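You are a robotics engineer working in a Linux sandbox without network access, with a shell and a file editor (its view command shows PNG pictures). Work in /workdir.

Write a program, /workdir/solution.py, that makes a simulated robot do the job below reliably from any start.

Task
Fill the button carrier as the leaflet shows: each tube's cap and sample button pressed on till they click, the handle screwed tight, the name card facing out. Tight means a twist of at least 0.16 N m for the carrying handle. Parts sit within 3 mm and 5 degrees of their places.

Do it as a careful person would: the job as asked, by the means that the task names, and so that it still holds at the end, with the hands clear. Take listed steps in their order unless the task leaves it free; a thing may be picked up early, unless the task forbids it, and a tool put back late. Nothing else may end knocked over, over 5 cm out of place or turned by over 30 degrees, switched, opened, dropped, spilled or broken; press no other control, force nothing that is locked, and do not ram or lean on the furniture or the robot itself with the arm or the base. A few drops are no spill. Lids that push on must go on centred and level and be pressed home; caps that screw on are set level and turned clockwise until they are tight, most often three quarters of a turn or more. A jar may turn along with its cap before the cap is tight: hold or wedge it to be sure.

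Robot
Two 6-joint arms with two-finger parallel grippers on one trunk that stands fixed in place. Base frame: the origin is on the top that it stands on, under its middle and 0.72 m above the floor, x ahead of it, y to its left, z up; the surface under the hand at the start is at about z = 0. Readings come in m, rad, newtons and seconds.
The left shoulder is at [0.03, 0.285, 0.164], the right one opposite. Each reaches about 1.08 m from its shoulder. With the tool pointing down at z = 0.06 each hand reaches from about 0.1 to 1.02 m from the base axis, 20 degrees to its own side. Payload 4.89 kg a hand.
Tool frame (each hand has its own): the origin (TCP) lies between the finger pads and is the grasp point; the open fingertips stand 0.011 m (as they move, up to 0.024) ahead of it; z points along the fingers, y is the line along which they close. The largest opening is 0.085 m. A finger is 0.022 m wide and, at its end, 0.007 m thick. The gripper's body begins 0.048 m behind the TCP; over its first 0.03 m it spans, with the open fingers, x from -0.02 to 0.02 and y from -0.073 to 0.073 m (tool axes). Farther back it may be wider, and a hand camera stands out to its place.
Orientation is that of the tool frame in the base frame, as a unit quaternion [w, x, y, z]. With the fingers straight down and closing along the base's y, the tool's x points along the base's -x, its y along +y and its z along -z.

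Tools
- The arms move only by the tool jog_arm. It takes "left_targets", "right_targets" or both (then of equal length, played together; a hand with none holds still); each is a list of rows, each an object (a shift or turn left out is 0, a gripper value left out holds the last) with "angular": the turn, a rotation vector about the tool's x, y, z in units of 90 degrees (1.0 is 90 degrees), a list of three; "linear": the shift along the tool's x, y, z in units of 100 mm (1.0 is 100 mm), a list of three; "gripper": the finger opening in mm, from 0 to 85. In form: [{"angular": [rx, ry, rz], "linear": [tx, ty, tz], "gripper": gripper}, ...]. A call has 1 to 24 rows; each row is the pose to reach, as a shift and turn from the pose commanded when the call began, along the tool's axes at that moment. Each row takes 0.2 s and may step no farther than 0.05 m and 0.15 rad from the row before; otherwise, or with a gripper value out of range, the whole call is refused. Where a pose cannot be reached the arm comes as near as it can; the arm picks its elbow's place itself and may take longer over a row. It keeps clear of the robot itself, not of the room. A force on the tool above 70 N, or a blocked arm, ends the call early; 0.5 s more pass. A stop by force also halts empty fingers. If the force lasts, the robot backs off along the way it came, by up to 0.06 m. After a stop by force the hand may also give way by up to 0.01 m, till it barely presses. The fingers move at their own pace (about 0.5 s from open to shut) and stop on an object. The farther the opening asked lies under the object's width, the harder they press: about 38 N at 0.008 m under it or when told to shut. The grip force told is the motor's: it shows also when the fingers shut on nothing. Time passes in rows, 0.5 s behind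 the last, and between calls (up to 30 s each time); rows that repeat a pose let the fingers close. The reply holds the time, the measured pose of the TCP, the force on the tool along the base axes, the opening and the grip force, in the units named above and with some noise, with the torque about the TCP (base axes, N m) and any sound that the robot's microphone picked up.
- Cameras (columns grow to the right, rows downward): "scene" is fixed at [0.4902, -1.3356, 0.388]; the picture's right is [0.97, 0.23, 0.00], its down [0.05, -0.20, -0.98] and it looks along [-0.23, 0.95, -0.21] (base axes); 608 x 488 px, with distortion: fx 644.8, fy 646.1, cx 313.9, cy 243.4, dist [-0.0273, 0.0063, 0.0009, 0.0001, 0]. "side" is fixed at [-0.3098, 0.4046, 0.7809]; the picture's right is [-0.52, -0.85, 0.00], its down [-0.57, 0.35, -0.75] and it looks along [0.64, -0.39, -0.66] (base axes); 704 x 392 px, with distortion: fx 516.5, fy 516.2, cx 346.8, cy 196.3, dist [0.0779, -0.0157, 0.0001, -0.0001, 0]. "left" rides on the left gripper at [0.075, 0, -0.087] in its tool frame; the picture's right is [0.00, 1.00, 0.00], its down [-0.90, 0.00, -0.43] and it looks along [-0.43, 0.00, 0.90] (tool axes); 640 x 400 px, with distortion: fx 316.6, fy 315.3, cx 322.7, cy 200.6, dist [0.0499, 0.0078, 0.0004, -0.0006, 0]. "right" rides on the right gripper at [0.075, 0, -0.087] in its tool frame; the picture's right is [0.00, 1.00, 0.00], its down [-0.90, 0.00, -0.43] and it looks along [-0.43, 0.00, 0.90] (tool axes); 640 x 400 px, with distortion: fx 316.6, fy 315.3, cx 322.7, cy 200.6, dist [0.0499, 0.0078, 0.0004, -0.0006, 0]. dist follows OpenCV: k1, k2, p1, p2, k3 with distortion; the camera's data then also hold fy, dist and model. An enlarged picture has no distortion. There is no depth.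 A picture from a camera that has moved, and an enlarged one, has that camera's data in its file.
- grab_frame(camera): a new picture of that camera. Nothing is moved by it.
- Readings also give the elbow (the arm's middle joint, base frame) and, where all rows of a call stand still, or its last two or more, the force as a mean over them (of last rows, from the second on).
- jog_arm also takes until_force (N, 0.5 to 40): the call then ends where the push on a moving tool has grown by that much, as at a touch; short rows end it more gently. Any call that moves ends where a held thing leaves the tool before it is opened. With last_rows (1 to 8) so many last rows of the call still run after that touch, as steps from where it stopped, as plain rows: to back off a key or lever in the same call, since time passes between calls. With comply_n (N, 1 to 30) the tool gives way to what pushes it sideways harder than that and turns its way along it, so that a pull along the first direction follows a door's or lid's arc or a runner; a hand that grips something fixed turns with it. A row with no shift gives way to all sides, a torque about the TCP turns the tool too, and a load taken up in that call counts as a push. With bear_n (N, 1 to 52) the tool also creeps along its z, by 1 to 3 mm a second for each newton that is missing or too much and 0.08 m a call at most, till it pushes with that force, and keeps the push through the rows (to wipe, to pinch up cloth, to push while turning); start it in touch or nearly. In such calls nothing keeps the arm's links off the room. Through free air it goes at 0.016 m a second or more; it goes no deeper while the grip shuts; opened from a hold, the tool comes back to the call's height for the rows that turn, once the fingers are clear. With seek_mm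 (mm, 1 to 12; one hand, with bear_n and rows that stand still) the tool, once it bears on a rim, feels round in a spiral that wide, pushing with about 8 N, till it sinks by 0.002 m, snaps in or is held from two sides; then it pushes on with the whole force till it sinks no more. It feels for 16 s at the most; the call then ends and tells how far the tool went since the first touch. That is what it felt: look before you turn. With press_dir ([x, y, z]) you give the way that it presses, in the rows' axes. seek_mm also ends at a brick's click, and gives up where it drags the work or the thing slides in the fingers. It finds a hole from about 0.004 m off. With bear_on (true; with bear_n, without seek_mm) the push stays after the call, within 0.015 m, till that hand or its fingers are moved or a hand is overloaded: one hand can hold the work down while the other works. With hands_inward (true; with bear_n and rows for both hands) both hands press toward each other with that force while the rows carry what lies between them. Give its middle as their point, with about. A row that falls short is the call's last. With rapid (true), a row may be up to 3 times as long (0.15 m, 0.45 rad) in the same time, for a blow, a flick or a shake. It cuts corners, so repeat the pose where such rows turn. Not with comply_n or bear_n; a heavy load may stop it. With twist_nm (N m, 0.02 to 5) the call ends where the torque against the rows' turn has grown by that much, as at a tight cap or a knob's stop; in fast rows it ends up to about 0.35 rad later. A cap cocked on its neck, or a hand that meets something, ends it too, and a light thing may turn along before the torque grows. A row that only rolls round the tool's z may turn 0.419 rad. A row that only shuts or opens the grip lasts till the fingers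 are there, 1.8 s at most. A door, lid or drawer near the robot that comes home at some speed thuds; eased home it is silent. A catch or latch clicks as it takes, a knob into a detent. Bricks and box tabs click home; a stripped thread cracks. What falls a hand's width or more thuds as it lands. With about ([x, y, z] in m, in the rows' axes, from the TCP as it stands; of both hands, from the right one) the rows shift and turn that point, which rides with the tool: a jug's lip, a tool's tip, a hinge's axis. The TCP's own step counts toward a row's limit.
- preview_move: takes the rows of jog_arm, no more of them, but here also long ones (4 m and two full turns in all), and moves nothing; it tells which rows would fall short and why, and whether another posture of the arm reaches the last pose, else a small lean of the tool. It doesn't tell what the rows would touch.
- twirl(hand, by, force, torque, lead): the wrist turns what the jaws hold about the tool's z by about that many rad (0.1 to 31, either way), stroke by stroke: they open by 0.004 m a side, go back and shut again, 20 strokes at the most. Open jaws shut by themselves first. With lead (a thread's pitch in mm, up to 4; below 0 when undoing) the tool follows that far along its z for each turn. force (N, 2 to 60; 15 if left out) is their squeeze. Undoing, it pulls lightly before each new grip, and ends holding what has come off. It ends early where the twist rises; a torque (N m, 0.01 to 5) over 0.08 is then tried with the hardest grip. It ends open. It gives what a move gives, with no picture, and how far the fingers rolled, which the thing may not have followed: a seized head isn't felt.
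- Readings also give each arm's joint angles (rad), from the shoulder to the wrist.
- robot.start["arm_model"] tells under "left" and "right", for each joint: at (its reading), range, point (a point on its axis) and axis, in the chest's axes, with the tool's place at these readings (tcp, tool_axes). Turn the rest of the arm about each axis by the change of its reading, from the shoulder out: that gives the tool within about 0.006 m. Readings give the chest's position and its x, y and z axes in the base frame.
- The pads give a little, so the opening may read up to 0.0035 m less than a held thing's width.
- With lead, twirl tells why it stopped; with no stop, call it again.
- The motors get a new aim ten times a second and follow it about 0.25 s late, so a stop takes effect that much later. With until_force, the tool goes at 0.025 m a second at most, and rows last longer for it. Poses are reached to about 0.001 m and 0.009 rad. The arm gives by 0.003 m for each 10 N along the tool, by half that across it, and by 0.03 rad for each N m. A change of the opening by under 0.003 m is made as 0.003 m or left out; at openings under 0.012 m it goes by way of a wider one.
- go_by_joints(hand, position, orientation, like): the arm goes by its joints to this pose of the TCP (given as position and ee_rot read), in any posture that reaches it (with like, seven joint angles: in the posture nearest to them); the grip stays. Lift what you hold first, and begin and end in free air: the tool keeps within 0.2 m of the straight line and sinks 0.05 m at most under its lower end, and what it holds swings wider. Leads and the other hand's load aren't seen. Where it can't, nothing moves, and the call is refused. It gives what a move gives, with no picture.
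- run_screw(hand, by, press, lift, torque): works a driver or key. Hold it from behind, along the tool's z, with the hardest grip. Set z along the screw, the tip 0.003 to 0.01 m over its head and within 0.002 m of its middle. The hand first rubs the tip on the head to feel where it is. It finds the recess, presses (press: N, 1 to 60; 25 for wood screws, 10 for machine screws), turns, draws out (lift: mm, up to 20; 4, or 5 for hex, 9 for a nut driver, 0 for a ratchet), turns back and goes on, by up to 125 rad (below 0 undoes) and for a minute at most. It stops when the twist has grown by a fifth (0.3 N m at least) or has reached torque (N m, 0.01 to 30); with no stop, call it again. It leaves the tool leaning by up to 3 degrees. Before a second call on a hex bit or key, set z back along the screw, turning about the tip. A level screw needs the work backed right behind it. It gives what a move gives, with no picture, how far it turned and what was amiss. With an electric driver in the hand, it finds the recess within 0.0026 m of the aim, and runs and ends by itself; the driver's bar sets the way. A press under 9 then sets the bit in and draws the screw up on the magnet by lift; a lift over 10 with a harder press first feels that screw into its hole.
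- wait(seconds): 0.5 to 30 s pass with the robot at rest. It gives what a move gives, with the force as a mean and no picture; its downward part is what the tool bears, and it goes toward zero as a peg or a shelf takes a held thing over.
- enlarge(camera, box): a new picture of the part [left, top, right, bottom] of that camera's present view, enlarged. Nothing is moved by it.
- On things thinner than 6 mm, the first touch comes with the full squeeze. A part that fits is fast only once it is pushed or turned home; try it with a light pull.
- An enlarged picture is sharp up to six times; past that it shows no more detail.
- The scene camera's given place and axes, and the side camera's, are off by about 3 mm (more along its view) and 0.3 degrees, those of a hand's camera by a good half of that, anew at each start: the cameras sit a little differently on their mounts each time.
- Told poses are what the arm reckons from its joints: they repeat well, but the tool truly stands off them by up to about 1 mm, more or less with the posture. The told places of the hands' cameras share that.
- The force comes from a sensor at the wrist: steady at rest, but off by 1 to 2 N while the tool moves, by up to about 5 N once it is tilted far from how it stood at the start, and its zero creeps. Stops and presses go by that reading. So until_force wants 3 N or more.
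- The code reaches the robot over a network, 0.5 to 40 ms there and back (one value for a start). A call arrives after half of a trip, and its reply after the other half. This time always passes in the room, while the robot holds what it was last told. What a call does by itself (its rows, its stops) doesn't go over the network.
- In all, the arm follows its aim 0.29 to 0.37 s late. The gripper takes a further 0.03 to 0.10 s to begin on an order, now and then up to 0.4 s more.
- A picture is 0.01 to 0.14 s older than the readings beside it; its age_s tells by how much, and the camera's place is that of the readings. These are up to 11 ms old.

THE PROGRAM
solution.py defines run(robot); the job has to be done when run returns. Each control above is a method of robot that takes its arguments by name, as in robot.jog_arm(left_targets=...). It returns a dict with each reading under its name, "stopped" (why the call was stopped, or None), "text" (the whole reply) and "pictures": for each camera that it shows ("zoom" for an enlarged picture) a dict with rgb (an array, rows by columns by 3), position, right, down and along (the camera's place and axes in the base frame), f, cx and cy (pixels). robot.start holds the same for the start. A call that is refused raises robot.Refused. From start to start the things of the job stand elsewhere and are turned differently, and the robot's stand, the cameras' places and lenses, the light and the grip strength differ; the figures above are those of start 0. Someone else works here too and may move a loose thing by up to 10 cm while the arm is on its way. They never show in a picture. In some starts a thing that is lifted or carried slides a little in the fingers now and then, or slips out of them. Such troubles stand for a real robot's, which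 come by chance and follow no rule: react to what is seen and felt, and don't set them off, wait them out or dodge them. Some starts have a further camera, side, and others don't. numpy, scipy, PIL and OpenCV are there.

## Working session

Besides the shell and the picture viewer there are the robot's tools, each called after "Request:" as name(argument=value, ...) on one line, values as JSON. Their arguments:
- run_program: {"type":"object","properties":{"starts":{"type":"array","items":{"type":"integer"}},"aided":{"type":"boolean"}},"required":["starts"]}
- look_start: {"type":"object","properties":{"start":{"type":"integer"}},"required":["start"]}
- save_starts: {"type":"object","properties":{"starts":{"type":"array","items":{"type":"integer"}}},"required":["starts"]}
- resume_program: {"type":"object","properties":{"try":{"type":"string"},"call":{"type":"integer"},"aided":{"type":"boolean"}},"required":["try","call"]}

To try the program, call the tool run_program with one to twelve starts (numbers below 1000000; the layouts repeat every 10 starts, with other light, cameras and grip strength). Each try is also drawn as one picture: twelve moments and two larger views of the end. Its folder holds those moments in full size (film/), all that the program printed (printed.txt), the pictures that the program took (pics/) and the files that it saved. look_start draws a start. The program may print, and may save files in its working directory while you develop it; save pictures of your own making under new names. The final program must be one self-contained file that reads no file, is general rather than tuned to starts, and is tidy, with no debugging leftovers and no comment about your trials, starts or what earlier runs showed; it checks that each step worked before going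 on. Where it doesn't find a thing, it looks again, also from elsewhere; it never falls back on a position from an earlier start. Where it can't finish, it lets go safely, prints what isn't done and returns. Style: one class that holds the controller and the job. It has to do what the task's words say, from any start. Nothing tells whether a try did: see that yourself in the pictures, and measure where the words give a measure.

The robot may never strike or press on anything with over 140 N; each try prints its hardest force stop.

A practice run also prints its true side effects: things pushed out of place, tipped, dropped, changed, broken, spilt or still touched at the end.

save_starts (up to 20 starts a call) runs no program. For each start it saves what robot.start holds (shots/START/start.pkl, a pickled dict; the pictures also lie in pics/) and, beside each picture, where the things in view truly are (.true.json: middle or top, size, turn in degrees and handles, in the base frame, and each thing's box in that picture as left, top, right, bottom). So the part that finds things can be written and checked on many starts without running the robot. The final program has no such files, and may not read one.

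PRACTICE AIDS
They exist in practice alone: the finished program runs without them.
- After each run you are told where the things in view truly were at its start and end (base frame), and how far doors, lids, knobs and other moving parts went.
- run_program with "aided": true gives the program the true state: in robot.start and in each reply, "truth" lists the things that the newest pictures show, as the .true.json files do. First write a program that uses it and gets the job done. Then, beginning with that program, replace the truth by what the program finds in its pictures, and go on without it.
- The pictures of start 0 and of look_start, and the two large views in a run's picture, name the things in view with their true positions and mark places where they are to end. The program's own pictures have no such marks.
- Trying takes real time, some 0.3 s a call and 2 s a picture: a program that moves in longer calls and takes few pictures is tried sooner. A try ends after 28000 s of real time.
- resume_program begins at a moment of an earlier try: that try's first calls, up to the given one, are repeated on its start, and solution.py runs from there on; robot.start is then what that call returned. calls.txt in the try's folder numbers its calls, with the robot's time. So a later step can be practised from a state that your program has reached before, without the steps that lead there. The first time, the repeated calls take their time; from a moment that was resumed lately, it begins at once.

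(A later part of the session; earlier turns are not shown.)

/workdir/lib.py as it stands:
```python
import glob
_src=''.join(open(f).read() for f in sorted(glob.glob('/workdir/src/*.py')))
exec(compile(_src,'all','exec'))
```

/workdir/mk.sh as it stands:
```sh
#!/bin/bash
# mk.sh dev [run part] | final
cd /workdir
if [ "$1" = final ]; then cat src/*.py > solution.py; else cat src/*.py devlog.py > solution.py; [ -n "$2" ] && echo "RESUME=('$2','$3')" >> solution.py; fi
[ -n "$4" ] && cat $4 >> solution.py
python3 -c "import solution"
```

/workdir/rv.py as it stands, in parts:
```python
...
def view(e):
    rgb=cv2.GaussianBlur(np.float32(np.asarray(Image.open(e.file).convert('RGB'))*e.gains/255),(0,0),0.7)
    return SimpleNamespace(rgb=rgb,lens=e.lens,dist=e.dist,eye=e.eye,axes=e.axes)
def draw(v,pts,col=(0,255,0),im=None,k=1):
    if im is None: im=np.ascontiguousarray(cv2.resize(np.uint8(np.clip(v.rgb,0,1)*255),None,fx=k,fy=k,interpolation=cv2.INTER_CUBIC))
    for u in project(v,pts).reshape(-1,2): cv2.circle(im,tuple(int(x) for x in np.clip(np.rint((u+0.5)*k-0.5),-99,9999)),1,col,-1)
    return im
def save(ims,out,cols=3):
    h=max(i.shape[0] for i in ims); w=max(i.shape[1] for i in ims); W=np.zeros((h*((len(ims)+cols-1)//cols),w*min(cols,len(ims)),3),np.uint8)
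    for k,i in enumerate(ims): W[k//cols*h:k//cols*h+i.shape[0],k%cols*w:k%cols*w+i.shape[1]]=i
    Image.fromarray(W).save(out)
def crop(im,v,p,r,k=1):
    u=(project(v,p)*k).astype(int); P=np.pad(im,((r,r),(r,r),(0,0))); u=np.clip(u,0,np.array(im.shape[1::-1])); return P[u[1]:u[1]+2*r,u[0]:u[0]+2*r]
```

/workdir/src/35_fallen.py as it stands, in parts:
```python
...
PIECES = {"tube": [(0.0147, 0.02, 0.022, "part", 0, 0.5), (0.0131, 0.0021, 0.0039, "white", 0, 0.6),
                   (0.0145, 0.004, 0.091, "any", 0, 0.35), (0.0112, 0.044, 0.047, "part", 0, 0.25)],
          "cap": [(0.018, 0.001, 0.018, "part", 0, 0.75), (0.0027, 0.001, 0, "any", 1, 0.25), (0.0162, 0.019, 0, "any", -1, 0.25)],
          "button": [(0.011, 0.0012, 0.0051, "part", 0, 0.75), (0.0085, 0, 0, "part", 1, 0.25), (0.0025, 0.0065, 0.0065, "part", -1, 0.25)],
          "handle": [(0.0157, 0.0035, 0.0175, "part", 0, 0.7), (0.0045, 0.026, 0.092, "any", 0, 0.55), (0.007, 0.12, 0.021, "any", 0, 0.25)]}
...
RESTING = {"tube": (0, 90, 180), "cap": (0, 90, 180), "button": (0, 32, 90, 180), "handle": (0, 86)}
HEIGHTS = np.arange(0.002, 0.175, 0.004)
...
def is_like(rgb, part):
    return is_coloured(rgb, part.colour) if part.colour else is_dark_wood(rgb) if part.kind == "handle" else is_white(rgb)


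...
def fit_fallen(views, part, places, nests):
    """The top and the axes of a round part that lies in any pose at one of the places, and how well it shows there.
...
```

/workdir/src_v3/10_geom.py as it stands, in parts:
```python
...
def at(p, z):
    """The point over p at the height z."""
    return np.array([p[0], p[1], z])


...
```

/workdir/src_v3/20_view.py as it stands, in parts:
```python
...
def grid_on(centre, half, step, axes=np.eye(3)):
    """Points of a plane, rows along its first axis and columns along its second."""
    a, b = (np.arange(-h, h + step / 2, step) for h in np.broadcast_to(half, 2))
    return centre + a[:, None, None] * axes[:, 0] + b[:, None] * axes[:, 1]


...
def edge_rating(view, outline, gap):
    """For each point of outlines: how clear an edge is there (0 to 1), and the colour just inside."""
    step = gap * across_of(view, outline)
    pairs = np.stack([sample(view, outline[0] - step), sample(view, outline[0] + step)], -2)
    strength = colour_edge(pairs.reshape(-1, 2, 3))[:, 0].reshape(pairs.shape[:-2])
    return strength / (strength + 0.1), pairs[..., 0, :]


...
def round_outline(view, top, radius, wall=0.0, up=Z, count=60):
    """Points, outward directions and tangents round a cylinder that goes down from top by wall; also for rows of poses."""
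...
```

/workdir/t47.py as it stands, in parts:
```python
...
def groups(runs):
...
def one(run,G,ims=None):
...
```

```bash
cd /workdir && sed -n 330,640p src/60_job.py; cat devlog.py x_drop.py lg.sh
```

```text
        balls = part_balls(part.kind)
        balls[:, :3] = (top + balls[:, :3] @ part_axes.T - tcp) @ axes
        self.held[hand] = SimpleNamespace(part=part, tcp=(tcp - top) @ part_axes, axes=part_axes.T @ axes, balls=balls)

    def held_pose(self, hand):
        tcp, axes = self.pose(hand)
        part_axes = axes @ self.held[hand].axes.T
        return tcp - part_axes @ self.held[hand].tcp, part_axes

    def check_grip(self, hand):
        """Makes sure that the part is in the fingers; if it isn't, the hand lets go and clears the place."""
        part = self.held[hand].part
        if not -min(0.004, HOLD[part.kind].width / 2) < self.width(hand) - HOLD[part.kind].width < 0.002:
            self.release(hand)
            part.fallen = True
            raise RuntimeError(f"the {part.name} is not in the fingers")

    def check_hold(self, hand):
        """Sees whether the upright part has slid in the fingers."""
        part, (top, axes) = self.held[hand].part, self.held_pose(hand)
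        if part.kind != "card":
            slide = find_slide(self.snap_at(hand, top, 0.03), part.kind, top, axes[:, 2], self.pose(hand)[1][:, 1])
            self.take_hold(hand, part, top + slide, axes)
        self.check_grip(hand)

    def bring(self, hand, targets):
        """Brings the held part over the best of these targets, and gives that pose."""
        part = self.held[hand].part
        for _ in range(3):
            poses, q, cost = targets(hand, self.held[hand], part)
            best = np.nan_to_num(cost + 3 * np.abs(q[-1] - self.joints(hand)) @ LEVER, nan=np.inf, posinf=np.inf).argmin()
            if cost[best] == np.inf or not self.make_way(hand, q[-1:, best]):
                break
            arrived = np.abs(q[-1, best] - self.joints(hand)) @ LEVER < 0.01 or self.go(hand, q[-1, best])
            self.check_grip(hand)
            if arrived:
                return poses[best]
        raise RuntimeError(f"there is no room to set the {part.name} down")

    def carry(self, hand):
        """Brings the held part over its place, and gives the pose in which it is to be set there."""
        part, searched = self.held[hand].part, False
        for _ in range(4):
            top, axes = self.bring(hand, self.place_options)
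            planned, yaw = self.seat(part), self.carrier[2]
            seat = self.sight_seat(hand, part)
            if seat is None and not searched:
                self.search_carrier()
                searched = True
            elif seat is None or norm(seat - planned) < 0.008:
                self.check_hold(hand)
                return top + (0 if seat is None else seat - planned), turn(Z, self.carrier[2] - yaw) @ axes
        raise RuntimeError(f"the {part.name} doesn't get to its place")

    def sight_seat(self, hand, part):
        """Measures from close by where the top of a part has to go; None if that place doesn't show."""
        seat = self.seat(part)
        if part.kind in ("cap", "button"):
            below = {"cap": "tube", "button": "cap"}[part.kind]
            top = at(seat, HOLD[below].seated)
            top = fit_round(self.snap_at(hand, top, 0.035), below, top)
            return None if top is None else at(top, seat[2])
        tcp, axes = self.pose(hand)
        blinds = [solid(tcp + axes @ ball[:3], rounding=ball[3]) for ball in gripper_balls(self.width(hand))]
        blinds += part_solids(part.kind, *self.held_pose(hand)) + [s for p in self.parts.values() for s in self.things.get(p.name, [])]
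        place = fit_carrier(self.snap(hand), self.carrier, blinds)
        if place is None:
            return None
        if part.kind == "card" and norm((place - self.carrier) * [1, 1, 0.1]) < 0.004:
            # Little of the carrier shows from here, so the earlier measure keeps half its weight.
            place = (place + self.carrier) / 2
        self.note_carrier(place)
        return self.seat(part)

    def check_card(self, hand):
        """Has the other hand's camera see how far the card has slid and turned in the fingers."""
        self.slide(hand, self.pose(hand)[0] + 0.08 * Z)
        self.check_grip(hand)
        part, grip, (top, axes) = self.held[hand].part, self.pose(hand)[0] + tip_of(0.0) * self.pose(hand)[1][:, 2], self.held_pose(hand)
        (seen, seen_axes), _ = self.view_card(OTHER[hand], top, axes, (1, -1), (1, 2, 0))
        turned = grip + seen_axes @ ((top - grip) @ axes)
        self.take_hold(hand, part, at(turned, seen[2]), seen_axes)

    # -- setting down

    def lower(self, hand, top, axes, start, force):
        """Lowers the held part from start over a pose till it touches; gives how far its top is still over that pose."""
        tcp, tool = tool_for(self.held[hand], top, axes)
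        self.slide(hand, tcp + start * Z, tool, step=0.012, until_force=force)
        if not self.state["stopped"]:
            self.slide(hand, tcp - 0.006 * Z, tool, step=0.004, until_force=force)
        self.check_grip(hand)
        return self.held_pose(hand)[0][2] - top[2]

    def set_in(self, hand):
        """Lowers the held part into its place, a little to the side where it stops short; False if it doesn't go in."""
        top, axes = self.carry(hand)
        start, force, inside, count = ENTRY[self.held[hand].part.kind]
        for aside in TRIES[:count]:
            over = self.lower(hand, top + turn(Z, self.carrier[2]) @ aside, axes, start, force)
            if -0.004 < over < inside:
                return True
            start = max(over, inside) + 0.004
            self.slide(hand, self.pose(hand)[0] + (start - over) * Z)
        self.slide(hand, self.pose(hand)[0] + 0.02 * Z, step=0.012)
        return False

    def set_aside(self, hand):
        """Puts the held part down gently where there is room."""
        self.held[hand].part.fallen = True
        self.lower(hand, *self.bring(hand, self.rest_options), 0.015, 3)
        self.release(hand)

    def release(self, hand):
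        part, pose = self.held[hand].part, self.held_pose(hand)
        self.set_fingers(hand, HOLD[part.kind].loose)
        self.held[hand] = None
        self.note(part, *pose)
        self.slide(hand, self.pose(hand)[0] + LIFT * Z, step=0.015)

    def see_seated(self, hand, part, over=0.0):
        """Checks that a round part stands in its place, and gives the middle of its top."""
        top = self.seat(part) + over * Z
        view = self.snap_at(hand, top, 0.04)
        seen = fit_round(view, part.kind, top)
        if seen is None:
            part.placed, part.fallen = False, True
            raise RuntimeError(f"the {part.name} is not in its place")
        return seen

    def upright_over(self, point, rise, width, ignore):
        """Brings a hand over a point with its fingers straight down, and gives the hand and its axes."""
        grasp = SimpleNamespace(tcp=np.zeros(3), axes=DOWN)
        for hand in self.nearest_hands(point):
            q, cost = self.options(hand, grasp, [(point, axes) for axes in YAWS], (0 * Z, rise * Z), width, ignore)
            best = np.nan_to_num(cost + np.abs(q[-1] - self.joints(hand)) @ LEVER, nan=np.inf, posinf=np.inf).argmin()
            if cost[best] < np.inf and self.make_way(hand, q[-1:, best]) and self.go(hand, q[-1, best]):
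                if abs(self.width(hand) - width) > 0.003:
                    self.set_fingers(hand, width)
                return hand, YAWS[best] @ DOWN
        raise RuntimeError("no hand has room over the carrier")

    def press_home(self, part):
        """Presses a cap or a button with the shut fingertips, harder and harder till it clicks."""
        tip, stack = tip_of(0.0), [p.name for p in self.parts.values() if p.colour == part.colour]
        hand, axes = self.upright_over(self.seat(part) + tip * Z, 0.04, HOLD[part.kind].loose, stack)
        tcp = at(self.see_seated(hand, part, 0.001), HOLD[part.kind].seated + tip)
        self.set_fingers(hand, 0.0)
        self.slide(hand, tcp + 0.012 * Z, axes, until_force=5)
        self.slide(hand, tcp - 0.004 * Z, axes, step=0.003, until_force=5)
        level = self.state["stopped"] and self.pose(hand)[0][2] < tcp[2] + 0.003
        for force in (15, 28, 40, 52):
            if level and not self.clicked:
                self.jog(hand, [self.pose(hand)] * 4, bear_n=force)
        self.slide(hand, tcp + 0.035 * Z, axes)
        if not self.clicked:
            part.placed, part.fallen = bool(level), not level
            raise RuntimeError(f"the {part.name} doesn't click")

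    def screw_tight(self, part):
        """Runs the handle down its stud, then turns on till the twist is there."""
        grasp = grasps("handle")[0]
        hand, axes = self.upright_over(self.seat(part) + grasp.tcp, 0.055, HOLD["handle"].open, [part.name])
        top = self.see_seated(hand, part, 0.005)
        self.slide(hand, top + grasp.tcp + 0.03 * Z, axes)
        if not self.slide(hand, top + grasp.tcp, axes, step=0.008, until_force=6):
            raise RuntimeError("something is in the way of the fingers at the handle")
        for _ in range(5):
            if self.call("twirl", hand=hand, by=12, force=15, torque=0.07, lead=1.25)["stopped"]:
                break
        twist = 0
        for _ in range(3):
            self.call("twirl", hand=hand, by=0.7, force=30, torque=1.5 * TIGHT, lead=1.25)
            twist = self.try_twist(hand)
            if twist > 1.1 * TIGHT:
                break
        self.slide(hand, self.pose(hand)[0] + 0.06 * Z, step=0.015)
        if twist < TIGHT:
            raise RuntimeError(f"the handle takes a twist of only {twist:.2f} N m")

    def try_twist(self, hand):
        """Turns the knob on in small steps, and gives the twist that it then bears."""
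        idle, twists = self.state[hand + "_torque"][2], []
        self.set_fingers(hand, 0.0)
        while len(twists) < 12 and (len(twists) < 2 or min(twists[-2:]) < 1.3 * TIGHT):
            self.call("jog_arm", **{hand + "_targets": [{"angular": [0, 0, 0.01]}] * 2})
            twists.append(self.state[hand + "_torque"][2] - idle)
        self.set_fingers(hand, HOLD["handle"].loose)
        return np.mean(twists[-2:])

    # -- the job

    def view_card(self, hand, top, axes, sides, free=(0, 1, 2)):
        """Looks at the card's face from the first of these sides that the hand can; gives its pose and its printed side."""
        middle = top - 0.02 * Z
        for side, aside in itertools.product(sides, (0, 0.5, -0.5)):
            if self.look_at(hand, middle, 0.25, unit(aside * axes[:, 1] - 0.6 * side * axes[:, 0] - Z)):
                view = self.snap_at(hand, middle, 0.065)
                pose, slant = fit_card(view, top, axes, free), unit(view.eye - middle) @ axes[:, 0]
                if pose is not None and abs(slant) > 0.25:
                    return pose, np.sign(slant) * (1 if shows_print(view, *pose) else -1)
        raise RuntimeError("the card can't be made out")

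    def inspect_card(self, part):
        self.search(part)
        plan = self.plan(part)
        self.make_way(plan.hand, plan.postures, ignore=[part.name])
        pose, part.face = self.view_card(plan.hand, part.top, part.axes, (1, -1))
        self.note(part, *pose)
        part.home = pose

    def see_card(self, hand, part):
        """Checks that the card stands in its holder with its name facing out."""
        seat, axes = self.seat(part), turn(Z, self.carrier[2])
        part.placed, part.fallen = False, True
        (top, seen), face = self.view_card(hand, seat, axes, [-1])
        if face > 0 or norm(top - seat) > 0.004 or abs(seen[:, 1] @ axes[:, 0]) > 0.07:
            raise RuntimeError("the card doesn't stand right in its holder")
        part.placed = True

    def is_seated(self, part):
        """Whether a part was last seen in its place."""
        miss = part.top - self.seat(part)
        return norm(miss[:2]) < 0.004 and abs(miss[2]) < ENTRY[part.kind][2] and part.axes[2, 2] > 0.99

    def put(self, part):
        """Brings a part into its place and lets go of it there; one that lies badly is righted first."""
        for _ in range(4):
            if part.kind == "card":
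                self.inspect_card(part)
            plan = self.pick(part)
            hand, self.clicked = plan.hand, False
            if not plan.direct:
                self.set_aside(hand)
                self.search(part)
                continue
            inside = self.set_in(hand)
            if not inside and part.kind == "card":
                self.check_card(hand)
                inside = self.set_in(hand)
            if not inside:
                raise RuntimeError(f"the {part.name} doesn't go in")
            self.release(hand)
            part.placed = True
            if part.kind == "tube":
                self.see_seated(hand, part)
            elif part.kind == "card":
                self.see_card(hand, part)
            return
        raise RuntimeError(f"the {part.name} can't be righted")

    def let_go(self):
        """Frees the hands of what they hold."""
        for hand in HANDS:
            with contextlib.suppress(RuntimeError):
                if self.held[hand]:
                    self.set_aside(hand)

    def fit(self, part):
        """Does one part's step, again if it goes wrong."""
        self.clicked = False
        for attempt in range(7):
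            if attempt and not part.placed:
                self.search(part)
                part.placed = self.is_seated(part)
            try:
                if not part.placed:
                    self.put(part)
                if part.kind == "handle":
                    self.screw_tight(part)
                elif part.kind in ("cap", "button"):
                    self.press_home(part)
                self.note_carrier(self.carrier)
                part.done = True
                return
            except (RuntimeError, self.robot.Refused) as trouble:
                print("Trying again:", trouble)
                self.let_go()
        raise RuntimeError(f"the {part.name} can't be fitted")

    def steps(self):
        return [self.parts[kind, colour] for kind in HOLD for colour in (self.layout if kind in COLOURED else [None])]

    def do(self):
        try:
            if self.layout is None:
                self.survey()
            for part in self.steps():
                below = [p for p in self.steps()[:self.steps().index(part)] if p.colour == part.colour and p.colour]
                if not part.done and all(p.done for p in below) and not any(self.held.values()):
                    try:
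                        self.fit(part)
                    except RuntimeError as trouble:
                        print("Left out:", trouble)
        except (RuntimeError, self.robot.Refused) as trouble:
            print("Stopped:", trouble)
        left = [part.name for part in self.parts.values() if not part.done]
        if left:
            print("Not done:", ", ".join(left))
        for hand in HANDS:
            if self.pose(hand)[0][2] < 0.25:
                self.go(hand, PARKED[1])


def run(robot):
    CarrierJob(robot).do()


# ======== development only
import pickle, os, glob, time, functools
def fmt(x):
    if isinstance(x,np.ndarray): return '('+' '.join(f'{v*1e3:.1f}' if x.size==3 and np.abs(x).max()<0.8 else f'{v:.2f}' for v in x.ravel())+')' if x.size<9 else 'R'
    if isinstance(x,(float,np.floating)): return f'{x:.4g}'
    if isinstance(x,(tuple,list)): return '['+' '.join(fmt(v) for v in x)+']'
    if isinstance(x,SimpleNamespace): return getattr(x,'name','ns')
    return str(x)
TN={'tube':'%s button tube','cap':'%s cap','button':'%s sample button'}
class Dev(CarrierJob):
    ncalls=0; npics=0; LOG=None
    def __init__(s,robot):
        P=robot.start.setdefault('pictures',{})
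        for h in HANDS:
            if h not in P: P[h]=robot.grab_frame(camera=h)['pictures'][h]
        super().__init__(robot); s.tr={t['name']:t for t in robot.start.get('truth',[])}; s.saved=[]
        Dev.LOG=open('log.txt','w')
    def log(s,*a,loud=False):
        line=f"[{s.state['time']:.0f}|{s.ncalls}] "+' '.join(fmt(x) for x in a); print(line,file=Dev.LOG,flush=True)
        if loud: print(line[:170])
    def call(s,control,**k):
        r=super().call(control,**k); s.ncalls+=1
        if r.get('pictures') and control in('grab_frame','enlarge'): 
            s.fresh={t['name']:t for t in r.get('truth',[])}
            cur=getattr(s,'now','') or ''; cur={'card':'name card'}.get(cur,cur.replace(' tube',' button tube').replace('button','sample button') if cur.endswith('button') else cur.replace(' tube',' button tube'))
            for n,t in s.fresh.items():
                o=s.tr.get(n)
                if o and n!=cur and not getattr(s,'was',None)==n and (norm(np.subtract(o['centre'],t['centre']))>0.003 or abs(o.get('tilt',0)-t.get('tilt',0))>4):
                    s.log('    MOVED',n,np.array(o['centre']),np.array(t['centre']),t.get('tilt'),loud=t['centre'][2]>0.001)
                s.tr[n]=t
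            if cur not in s.fresh: s.tr.pop(cur,None)
        st=r.get('stopped')
        if r.get('heard'): s.log('    heard',r['heard'],loud='snap' not in str(r['heard']))
        if st and 'as much as was asked' not in st and 'twist at' not in st: s.log('    STOP',control,st[:150],loud=True)
        if control=='twirl': s.log('    twirl',k['by'],r.get('fingers rolled'),st,s.pose(k['hand'])[0])
        return r
    def jog(s,hand,poses,opening=None,**o):
        r=super().jog(hand,poses,opening,**o); d=s.pose(hand)[0]-poses[-1][0]
        if 'out of reach' in s.state['text']:
            s.log('    SHORT',hand,d,s.joints(hand),s.joints(OTHER[hand]),loud=True); s.log([l for l in s.state['text'].split('\n') if 'reach' in l])
        return r
    def set_fingers(s,h,o):
        r=super().set_fingers(h,o); s.log('    fingers',o*1e3,r*1e3,s.state[h+'_finger_force']); return r
    def snap(s,hand,box=None):
        v=super().snap(hand,box); s.last_view=v
        s.saved.append(dict(n=s.ncalls,hand=hand,box=box,eye=v.eye,axes=v.axes,lens=v.lens,dist=v.dist,gains=s.gains[hand],pose=s.pose(hand),width=s.width(hand),
            things=dict(s.things),held=s.held[hand] and (s.held[hand].part.name,*s.held_pose(hand)),carrier=s.carrier,truth=s.fresh,why=__import__('sys')._getframe(2 if box else 1).f_code.co_name,now=getattr(s,'now',None),
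            jpg=cv2.imencode('.png',np.uint8(np.clip(v.rgb,0,1)*255))[1] if False else None))
        return v
    def truth(s,p):
        t=s.fresh.get('name card' if p.kind=='card' else TN.get(p.kind,'%s')%p.colour)
        return t
    def off(s,p,top,axes):
        t=s.truth(p)
        if not t: return 'no truth'
        h={'tube':0.0475,'cap':0.0093,'button':0.0063,'card':0.025}[p.kind]
        return ['truth-exp',np.array(t['centre'])-(top-h*axes[:,2]),'tilt',t.get('tilt'),'yaw',t.get('yaw')]
    def plan(s,p):
        t=time.time(); r=super().plan(p); s.log('  plan',r.hand,r.direct,'cost',r.cost,'tilt',round(float(np.degrees(np.arcsin(np.clip(r.grasp.axes[2,0],-1,1))))),r.grasp.tcp,round(time.time()-t,1),loud=p.fallen); return r
    def spot(s,h,p):
        r=super().spot(h,p); s.log('  spot',r and r[0]-p.top,(fit_card.last[1:] if p.kind=='card' else refit_fallen.last if p.fallen else getattr(fit_round,'last',[0])[1:]),r and s.off(p,*r),loud=r is None or p.fallen); return r
    def check_hold(s,h):
        p=s.held[h].part; a=s.held_pose(h)
        super().check_hold(h); b=s.held_pose(h); d=(b[0]-a[0])@s.pose(h)[1]; o=s.off(p,*a)
        s.log('  hold',s.width(h),s.state[h+'_finger_force'],'moved',d,getattr(find_slide,'last',0),o,loud=norm(d)>0.002 or (o!='no truth' and norm(o[1])>0.003))
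    def sight_seat(s,h,p):
        a=s.seat(p); r=super().sight_seat(h,p); s.log('  seat',r,None if r is None else r-a,fit_round.last[1:] if p.kind in('cap','button') else fit_carrier.last,loud=r is None); return r
    def lower(s,h,top,axes,start,force):
        r=super().lower(h,top,axes,start,force); s.log('  lower',r*1e3,(s.held_pose(h)[0]-top),s.force(h),bool(s.state['stopped']),loud=r>ENTRY[s.held[h].part.kind][2]); return r
    def see_seated(s,h,p,over=0.0):
        r=super().see_seated(h,p,over); s.log('  seated',r-s.seat(p),fit_round.last[1:],s.off(p,r,np.eye(3))); return r
    def view_card(s,h,top,axes,sides,*a):
        r=super().view_card(h,top,axes,sides,*a); s.log('  card',r[0][0]-top,r[1],shows_print.last,fit_card.last[1],s.off(s.parts['card',None],*r[0]),loud=True); return r
    def try_twist(s,h):
        r=super().try_twist(h); s.log('  twist',r,loud=True); return r
    def search(s,p):
        s.log('  search',p,p.top,p.fallen,loud=True); super().search(p); s.log('  found',p.top,'tilt',round(float(np.degrees(np.arccos(np.clip(p.axes[2,2],-1,1))))),s.off(p,p.top,p.axes),loud=True)
    def let_go(s):
        s.log('  TROUBLE',__import__('sys').exc_info()[1]); super().let_go()
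    def search_carrier(s,first=()):
        super().search_carrier(first); s.log('  carrier',s.carrier)
    def survey(s):
        tr=dict(s.tr); super().survey(); s.log('survey',s.layout,s.wall,s.correction['left'][:3],s.correction['right'][:3])
        for p in s.parts.values():
            t=s.tr.get('name card' if p.kind=='card' else TN.get(p.kind,'%s')%p.colour); e=None if not t or p.top is None else norm((p.top-t['centre'])[:2])
            s.log('  ',p,p.top,e and e*1e3,loud=p.top is None or bool(e and e>0.006))
    def fit(s,p):
        s.now=p.name; s.log('FIT',p)
        pickle.dump({k:v for k,v in vars(s).items() if k not in('robot','state','saved','last_view','cameras')},open(f'ck_{p.name.replace(" ","_")}_{s.ncalls}.pkl','wb'))
        super().fit(p)
        if p.name==STOP_AFTER: raise RuntimeError('enough')
    def __setattr__(s,k,v):
        if k=='located': s.log('  located',v[0],v[2:],loud=True)
        object.__setattr__(s,k,v)
def run(robot):
    j=Dev(robot)
    if RESUME:
        vars(j).update(pickle.load(open(glob.glob(f'/workdir/runs/{RESUME[0]}*/**/ck_{RESUME[1]}_*.pkl',recursive=True)[0],'rb')))
    try: j.do(); j.log('END',[p.name for p in j.parts.values() if not p.done],loud=True); extra(j)
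    finally: pickle.dump(j.saved,open('views.pkl','wb'))
def extra(j):
    p=j.parts['card',None]; j.call('enlarge',camera='scene',box=[200,150,440,340]); j.log('card',j.truth(p),j.carrier and j.seat(p) if False else '')
RESUME=None
STOP_AFTER=None

# ---- practice drops: the fingers are opened on purpose part way along a carry
KINDS=globals().get('KINDS',{'tube':2,'cap':2,'handle':1})
class Drop(Dev):
    drops=None
    def follow(s,hand,poses,opening=None,**o):
        if __import__('sys')._getframe(1).f_code.co_name=='pick' and s.held[hand]:
            p=s.held[hand].part
            if s.drops is None:
                R=np.random.default_rng(int(abs(s.carrier[0])*1e7)); s.drops={}
                for k,n in KINDS.items():
                    for c in (R.permutation(list(COLOURS))[:n] if k in COLOURED else [None]*n):
                        s.drops[f"{c or ''} {k}".strip()]=R.uniform(0.25,0.95)
                s.log('DROPS',s.drops,loud=True)
            if p.name in s.drops:
                k=int(s.drops.pop(p.name)*len(poses))
                if not super().follow(hand,poses[:k]): return False
                s.log('  PRACTICE DROP',p,s.held_pose(hand)[0],loud=True)
                s.jog(hand,poses[k:k+2] or poses[-1:],HOLD[p.kind].width+0.012)
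                s.call('wait',seconds=0.5)
                s.set_fingers(hand,max(HOLD[p.kind].width-SQUEEZE,0)); return False
        return super().follow(hand,poses,opening,**o)
def run(robot):
    j=Drop(robot)
    if RESUME:
        vars(j).update(pickle.load(open(glob.glob(f'/workdir/runs/{RESUME[0]}*/**/ck_{RESUME[1]}_*.pkl',recursive=True)[0],'rb')))
    try: j.do(); j.log('END',[p.name for p in j.parts.values() if not p.done],loud=True)
    except Exception: import traceback; traceback.print_exc(file=__import__('sys').stdout)
    finally: pickle.dump(j.saved,open('views.pkl','wb'))
#!/bin/bash
# condensed log: lg.sh RUN_START
grep -v "fingers [0-9]\|heard.*snap\|twirl" /workdir/runs/$1*/log.txt | awk '/FIT/{if(t)printf "%s",b; b=""; t=0} /TROUBLE|MOVED|STOP|SHORT|None None|search [^c]|search cap/{t=1} {b=b $0 "\n"} END{if(t)printf "%s",b}' | sed 's/truth-exp //; s/ yaw [-0-9]*//; s/  */ /g' | cut -c1-130 | awk '/ lower /{n++; if(n>2) next} !/ lower /{n=0} {print}'
```

```bash
cd /workdir && cat dry.py; echo ------; cat t47.py; echo ------; cat t48.py; echo -----; cat rv.py; ls runs | tail -30
```

```text
from lib import *; from d8 import *
import sys,time
from t7 import views
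class Fake(CarrierJob):
    def __init__(s,start):
        class R: pass
        r=R(); r.start=start; super().__init__(r); s.state={k:v for k,v in start.items() if k!='pictures'}; s.rows=0
    def jog(s,hand,poses,opening=None,**o):
        p,ax=poses[-1]; q=inverse(hand,p,ax)[0]; assert np.isfinite(q).all(),'ik'
        x,y,z,w=Rotation.from_matrix(ax).as_quat(); s.state.update({hand+'_position':p,hand+'_ee_rot':[w,x,y,z],hand+'_joint angles':np.insert(q,2,0),'stopped':None}); s.rows+=len(poses); return True
    def set_fingers(s,hand,o): s.state[hand+'_grip_width']=o if o>0.039 or not getattr(s,'cur',None) else max(o,HOLD[s.cur.kind].width)
    def spot(s,h,p): return p.top,p.axes
    def check_hold(s,h): pass
    def check_grip(s,h): pass
    def sight_seat(s,h,p): return s.seat(p)
    def snap(s,h,box=None): return None
def setup(n):
    start=pickle.load(open(f'shots/{n%10 if n%10!=6 else 6}/start.pkl','rb')); j=Fake(start); V,T,D=views(20+n%10)
    j.slide('right',at(j.pose('right')[0],0.36)); miss=list(j.parts.values())
    for k in 'ACDB':
        if k in V: miss=j.take_in(V[k],miss)
    for p in miss:
        j.note(p,at(T[p.colour+' button tube']['centre'],0.1))
    j.floor=0.0; j.read_leaflet([V['A']]); j.search_carrier([V['C']]); j.wall=find_wall(V['D']) if 'D' in V else 0.592
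    return j
if __name__=='__main__':
  for n in map(int,sys.argv[1:]):
    j=setup(n); t=time.time(); line=f'{n}:'
    for p in j.steps():
        try:
            j.cur=p; pl=j.plan(p); line+=f' {p.kind[0]}{pl.hand[0].upper()}{np.degrees(np.arcsin(pl.grasp.axes[2,0])):.0f}/{pl.cost:.1f}'
            h=j.pick(p).hand; top,ax=j.carry(h)
            if p.kind=='card': line+=f' along {pl.grasp.tcp[1]*1e3:.0f} lean {np.degrees(np.arccos(min(ax[2,2],1))):.0f}'
            j.slide(h,*tool_for(j.held[h],top,ax)); j.cur=None; j.release(h); p.placed=True; j.note_carrier(j.carrier)
            if p.kind in('cap','button'): j.upright_over(j.seat(p)+0.024*Z,0.04,j.width(h),[q.name for q in j.parts.values() if q.colour==p.colour])
            if p.kind=='handle': j.upright_over(j.seat(p),0.055,0.048,[p.name])
        except RuntimeError as e:
            line+=f' !!{e}!!'; pickle.dump({k:v for k,v in vars(j).items() if k not in('robot','cameras')},open(f'fail{n}.pkl','wb')); j.held={h:None for h in HANDS}; p.placed=True; j.note_carrier(j.carrier)
    print(line,f'rows {j.rows} {time.time()-t:.0f}s',flush=True)
------
from rv import *
import time,sys
TN={'tube':'%s button tube','cap':'%s cap','button':'%s sample button'}
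H={'tube':0.0475,'cap':0.0093,'button':0.0063,'handle':0.07}
def aim(G):
    A=np.zeros((3,3)); b=np.zeros(3)
    for e in G:
        d=unit(e.axes@np.linalg.solve(e.lens,[320,200,1])); M=np.eye(3)-np.outer(d,d); A+=M; b+=M@e.eye
    return np.linalg.solve(A,b)
def groups(runs):
    out=[]
    for run in runs:
        G=[]
        for e in load(run)+[None]:
            if G and (e is None or e.why!='close_views' or len(G)==3 or e.now!=G[0].now):
                if len(G)==3: out.append((run,G))
                G=[]
            if e is not None and e.why=='close_views' and all(norm(e.eye-o.eye)>0.07 for o in G): G.append(e)
    return out
def one(run,G,ims=None):
    name=G[0].now; k=name.split()[-1]; part=SimpleNamespace(kind=k,colour=name.split()[0] if k!='handle' else None)
    t=next((e.truth[TN[k]%part.colour] for e in G if k in TN and TN[k]%part.colour in e.truth),None)
    V=[view(e) for e in G]; a=aim(G); c=G[0].carrier
    places=(grid_on(at(a,0),0.08,0.004)[:,:,None]+HEIGHTS[:,None]*Z).reshape(-1,3)
    alike=[]
    for kk in TN:
        for e in G:
            o=e.truth.get(TN[kk]%part.colour)
            if o and kk!=k and o['tilt']<10: alike+=part_solids(kk,np.array(o['centre'])+H[kk]*Z,np.eye(3))
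    if k=='handle': alike=[solid(at(c,0.015),np.r_[CARRIER_HALF,0.015],axes=turn(Z,c[2]))]
    t0=time.time(); top,ax,sc=fit_fallen(V,part,places[distance_to(places,alike)>0.003],[at(c,0.175)])
    mid=top-H[k]*ax[:,2]; sc*=distance_to(top-heart_depth(k)*ax[:,2],alike)>0
    print(run[-2:],G[0].n,name,'%.2f'%sc,'tilt %.0f'%np.degrees(np.arccos(ax[2,2])),*((t['tilt'],'err',(mid-t['centre'])*1e3,'aim off %.0f'%(1e3*norm((a-t['centre'])[:2]))) if t else (top*1e3,)),'%.0fs'%(time.time()-t0),flush=True)
    if ims is not None:
        for v in V:
            pts=np.vstack([round_outline(v,top-d*ax[:,2],r,w,ax[:,2],24)[0] for r,d,w,*_ in PIECES[k]])
            ims.append(crop(draw(v,pts,k=1),v,mid,120,1))
if __name__=='__main__':
    for run,G in groups(sys.argv[1:]): one(run,G)
------
from t47 import *
for r,G in groups(['029_start30','029_start31']):
    if G[0].now=='handle': one(r,G)
-----
from lib import *
import pickle,json,glob,os
from PIL import Image
np.set_printoptions(precision=1,suppress=True,linewidth=190)
def load(run):
    d=sorted(glob.glob(f'/workdir/runs/{run}*'))[0]; S=pickle.load(open(d+'/views.pkl','rb'))
    F=[f for f in sorted(glob.glob(d+'/pics/*.png'),key=lambda f:int(os.path.basename(f).split('_')[0])) if not os.path.basename(f).startswith('000')]
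    J=[json.load(open(f[:-4]+'.json')) for f in F]; i=0; out=[]
    for e in S:
        while i<len(F) and not(norm(np.array(J[i]['position'])-e['eye'])<0.008 and abs(J[i]['f']-e['lens'][0,0])<0.01 and norm(np.array(J[i]['along'])-e['axes'][:,2])<0.01): i+=1
        if i==len(F): break
        out.append(SimpleNamespace(**e,file=F[i])); i+=1
    return out
def view(e):
    rgb=cv2.GaussianBlur(np.float32(np.asarray(Image.open(e.file).convert('RGB'))*e.gains/255),(0,0),0.7)
    return SimpleNamespace(rgb=rgb,lens=e.lens,dist=e.dist,eye=e.eye,axes=e.axes)
def draw(v,pts,col=(0,255,0),im=None,k=1):
    if im is None: im=np.ascontiguousarray(cv2.resize(np.uint8(np.clip(v.rgb,0,1)*255),None,fx=k,fy=k,interpolation=cv2.INTER_CUBIC))
    for u in project(v,pts).reshape(-1,2): cv2.circle(im,tuple(int(x) for x in np.clip(np.rint((u+0.5)*k-0.5),-99,9999)),1,col,-1)
    return im
def save(ims,out,cols=3):
    h=max(i.shape[0] for i in ims); w=max(i.shape[1] for i in ims); W=np.zeros((h*((len(ims)+cols-1)//cols),w*min(cols,len(ims)),3),np.uint8)
    for k,i in enumerate(ims): W[k//cols*h:k//cols*h+i.shape[0],k%cols*w:k%cols*w+i.shape[1]]=i
    Image.fromarray(W).save(out)
def crop(im,v,p,r,k=1):
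    u=(project(v,p)*k).astype(int); P=np.pad(im,((r,r),(r,r),(0,0))); u=np.clip(u,0,np.array(im.shape[1::-1])); return P[u[1]:u[1]+2*r,u[0]:u[0]+2*r]
022_start32
022_start33
022_start34
022_start35
023_start31
024_start31
025_start40
025_start41
025_start42
025_start43
025_start44
025_start45
025_start46
025_start47
025_start48
025_start49
026_start40
026_start43
026_start44
026_start45
026_start46
026_start47
027_start0
027_start1
027_start2
028_start30
028_start31
028_start34
029_start30
029_start31
```

```bash
cd /workdir && ./mk.sh final && cat lib.py && (time python3 t48.py) 2>&1 | tail -30; (timeout 500 python3 dry.py 0 5 8 > d1.txt 2>&1 &) 
```

```text
import glob
_src=''.join(open(f).read() for f in sorted(glob.glob('/workdir/src/*.py')))
exec(compile(_src,'all','exec'))
30 1368 handle 0.53 tilt 0 [249.9 -34.6 176.2] 4s
30 1394 handle 0.30 tilt 131 [343.3  -0.3  80.8] 4s
30 1409 handle 0.00 tilt 86 [169.5  38.8  28.3] 4s
30 1420 handle 0.32 tilt 86 [ 328.1 -447.8  153.6] 4s
31 946 handle 0.35 tilt 161 [161.6  78.7  81.1] 4s
31 958 handle 0.42 tilt 86 [242.4 198.2  32. ] 4s
31 979 handle 0.42 tilt 86 [243.6 197.1  31.1] 4s
31 991 handle 0.00 tilt 139 [ 266.8 -109.5   19.9] 4s
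31 1003 handle 0.39 tilt 86 [242.6 198.8  32.8] 4s
31 1013 handle 0.43 tilt 170 [ 153.3 -110.5   23.4] 4s
31 1027 handle 0.43 tilt 86 [242.9 197.4  31.1] 4s
31 1036 handle 0.26 tilt 61 [-168.4  -70.1  181.3] 4s
31 1046 handle 0.49 tilt 86 [ 161.2 -120.    31.7] 4s

real	0m55.748s
user	0m52.784s
sys	0m2.465s
```

```bash
cd /workdir && cat > t48.py <<'E'
from t47 import *
import sys
ims=[]
want=set(map(int,sys.argv[1:]))
for r,G in groups(['029_start30','029_start31']):
    if G[0].now=='handle' and (not want or G[0].n in want):
        a=[]; one(r,G,a); ims+=a
if want: save(ims,'v/h.png',3)
E
sed -i 's/ims.append(crop(draw(v,pts,k=1),v,mid,120,1))/ims.append(crop(draw(v,pts,k=1),v,mid,170,1))/' t47.py
python3 t48.py 1368 958 1046 1013
```

```text
30 1368 handle 0.53 tilt 0 [249.9 -34.6 176.2] 4s
31 958 handle 0.42 tilt 86 [242.4 198.2  32. ] 4s
31 1013 handle 0.43 tilt 170 [ 153.3 -110.5   23.4] 4s
31 1046 handle 0.49 tilt 86 [ 161.2 -120.    31.7] 4s
```

View /workdir/v/h.png

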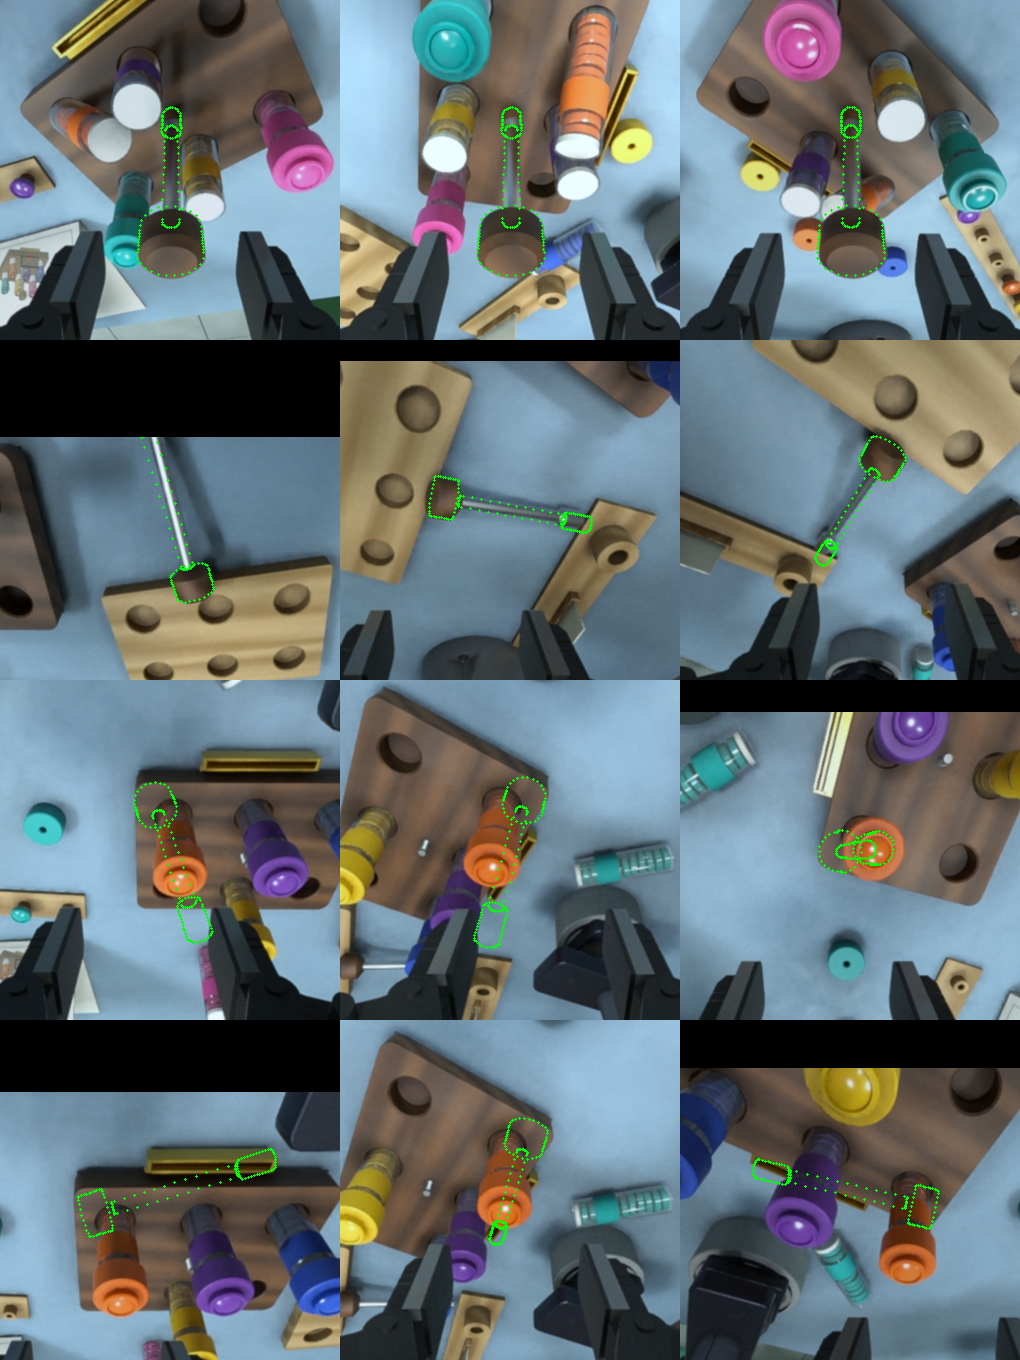

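```bash
cd /workdir && cat > t51.py <<'E'
from t47 import *
from scipy.optimize import minimize
part=SimpleNamespace(kind='handle',colour=None)
for r,G in groups(['029_start30','029_start31']):
    if G[0].now=='handle' and G[0].n in (1368,958,1003):
        V=[view(e) for e in G]
        top=np.array({1368:[249.9,-34.6,176.2],958:[242.4,198.2,32],1003:[242.4,198.2,32]}[G[0].n])/1e3
        for rs,rl in ((0.0045,0.007),(0.004,0.007),(0.0035,0.007),(0.003,0.007),(0.0035,0.006),(0.0035,0.0065),(0.004,0.006)):
            PIECES['handle']=[(0.0157, 0.0035, 0.0175, "part", 0, 0.7), (rs, 0.026, 0.092, "any", 0, 0.55), (rl, 0.12, 0.021, "any", 0, 0.25)]
            RESTING['handle']=(0,)
            places=(grid_on(at(top,0),0.03,0.004)[:,:,None]+HEIGHTS[:,None]*Z).reshape(-1,3)
            t,ax,sc=fit_fallen(V,part,places[places[:,2]>0.03],[top])
            print(G[0].n,rs,rl,'%.3f'%sc,t*1e3,'%.1f'%np.degrees(np.arccos(ax[2,2])),flush=True)
E
python3 t51.py; cat d1.txt
```

```text
1368 0.0045 0.007 0.532 [249.9 -34.7 176.2] 0.0
1368 0.004 0.007 0.527 [249.9 -34.6 176.3] 0.0
1368 0.0035 0.007 0.512 [250.  -35.2 175.9] 0.0
1368 0.003 0.007 0.515 [250.1 -35.3 175.7] 0.0
1368 0.0035 0.006 0.501 [251.3 -33.6 177. ] 0.0
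1368 0.0035 0.0065 0.504 [250.  -35.5 175.6] 0.0
1368 0.004 0.006 0.504 [250.1 -34.6 176.1] 0.0
958 0.0045 0.007 0.400 [244.  198.3  34.2] 81.6
958 0.004 0.007 0.415 [243.9 198.5  34.6] 80.9
958 0.0035 0.007 0.421 [244.1 198.2  34.7] 80.0
958 0.003 0.007 0.412 [243.8 198.3  34.7] 81.4
958 0.0035 0.006 0.416 [243.9 198.2  33.8] 82.8
958 0.0035 0.0065 0.409 [242.7 198.8  36. ] 80.9
958 0.004 0.006 0.405 [243.3 199.1  34. ] 81.6
1003 0.0045 0.007 0.366 [243.9 198.2  34.5] 81.2
1003 0.004 0.007 0.382 [243.4 197.6  33.5] 81.0
1003 0.0035 0.007 0.377 [243.7 198.2  34.7] 80.0
1003 0.003 0.007 0.384 [243.1 199.1  34.2] 81.1
1003 0.0035 0.006 0.383 [243.4 199.5  34.9] 80.2
1003 0.0035 0.0065 0.381 [243.9 198.3  34.5] 81.7
1003 0.004 0.006 0.376 [243.4 198.2  34.3] 81.0
0: tR0/0.5 tR0/0.4 tR0/0.5 tR0/0.7 tR0/0.6 tR0/0.6 cL0/0.6 cL-24/2.1 cR0/0.4 cL0/1.1 cL0/0.6 cL0/0.3 bL0/0.9 bL0/1.1 bL0/0.7 bL12/1.5 bL0/0.7 bL0/0.8 hR0/0.4 cR0/1.2 along -34 lean 0 rows 2001 105s
```

```bash
cd /workdir && cat > t51.py <<'E'
from t47 import *
part=SimpleNamespace(kind='handle',colour=None)
ims=[]
for r,G in groups(['029_start31']):
    if G[0].now=='handle' and G[0].n in (958,):
        V=[view(e) for e in G]
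        top=np.array([242.4,198.2,32])/1e3
        PIECES['handle']=[(0.0157, 0.0035, 0.0175, "part", 0, 0.7), (0.0038, 0.026, 0.092, "any", 0, 0.55), (0.007, 0.12, 0.021, "any", 0, 0.25)]
        RESTING['handle']=(0,)
        places=(grid_on(at(top,0),0.03,0.004)[:,:,None]+HEIGHTS[:,None]*Z).reshape(-1,3)
        t,ax,sc=fit_fallen(V,part,places[places[:,2]>0.03],[top]); up=ax[:,2]
        for v in V:
            pts=[]
            for radius, depth, wall, looks, end, weight in PIECES['handle']:
                o=round_outline(v,t-depth*up,radius,wall,up,8 if wall>0.04 else 24); pts.append(o[0])
                clear,inside=edge_rating(v,o,0.0005); print(radius,'clear %.2f'%clear.mean(),'like %.2f'%is_like(inside,part).mean(), 'mm/px %.2f'%(1e3*norm(v.eye-t)/v.lens[0,0]))
            ims.append(crop(draw(v,np.vstack(pts),k=3),v,t-0.05*up,330,3))
save(ims,'v/h.png',3)
E
python3 t51.py
```

```text
0.0157 clear 0.40 like 0.50 mm/px 0.84
0.0038 clear 0.43 like 0.00 mm/px 0.84
0.007 clear 0.04 like 0.00 mm/px 0.84
0.0157 clear 0.41 like 0.47 mm/px 0.81
0.0038 clear 0.25 like 0.19 mm/px 0.81
0.007 clear 0.18 like 0.00 mm/px 0.81
0.0157 clear 0.51 like 0.47 mm/px 0.78
0.0038 clear 0.22 like 0.19 mm/px 0.78
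0.007 clear 0.27 like 0.00 mm/px 0.78
```

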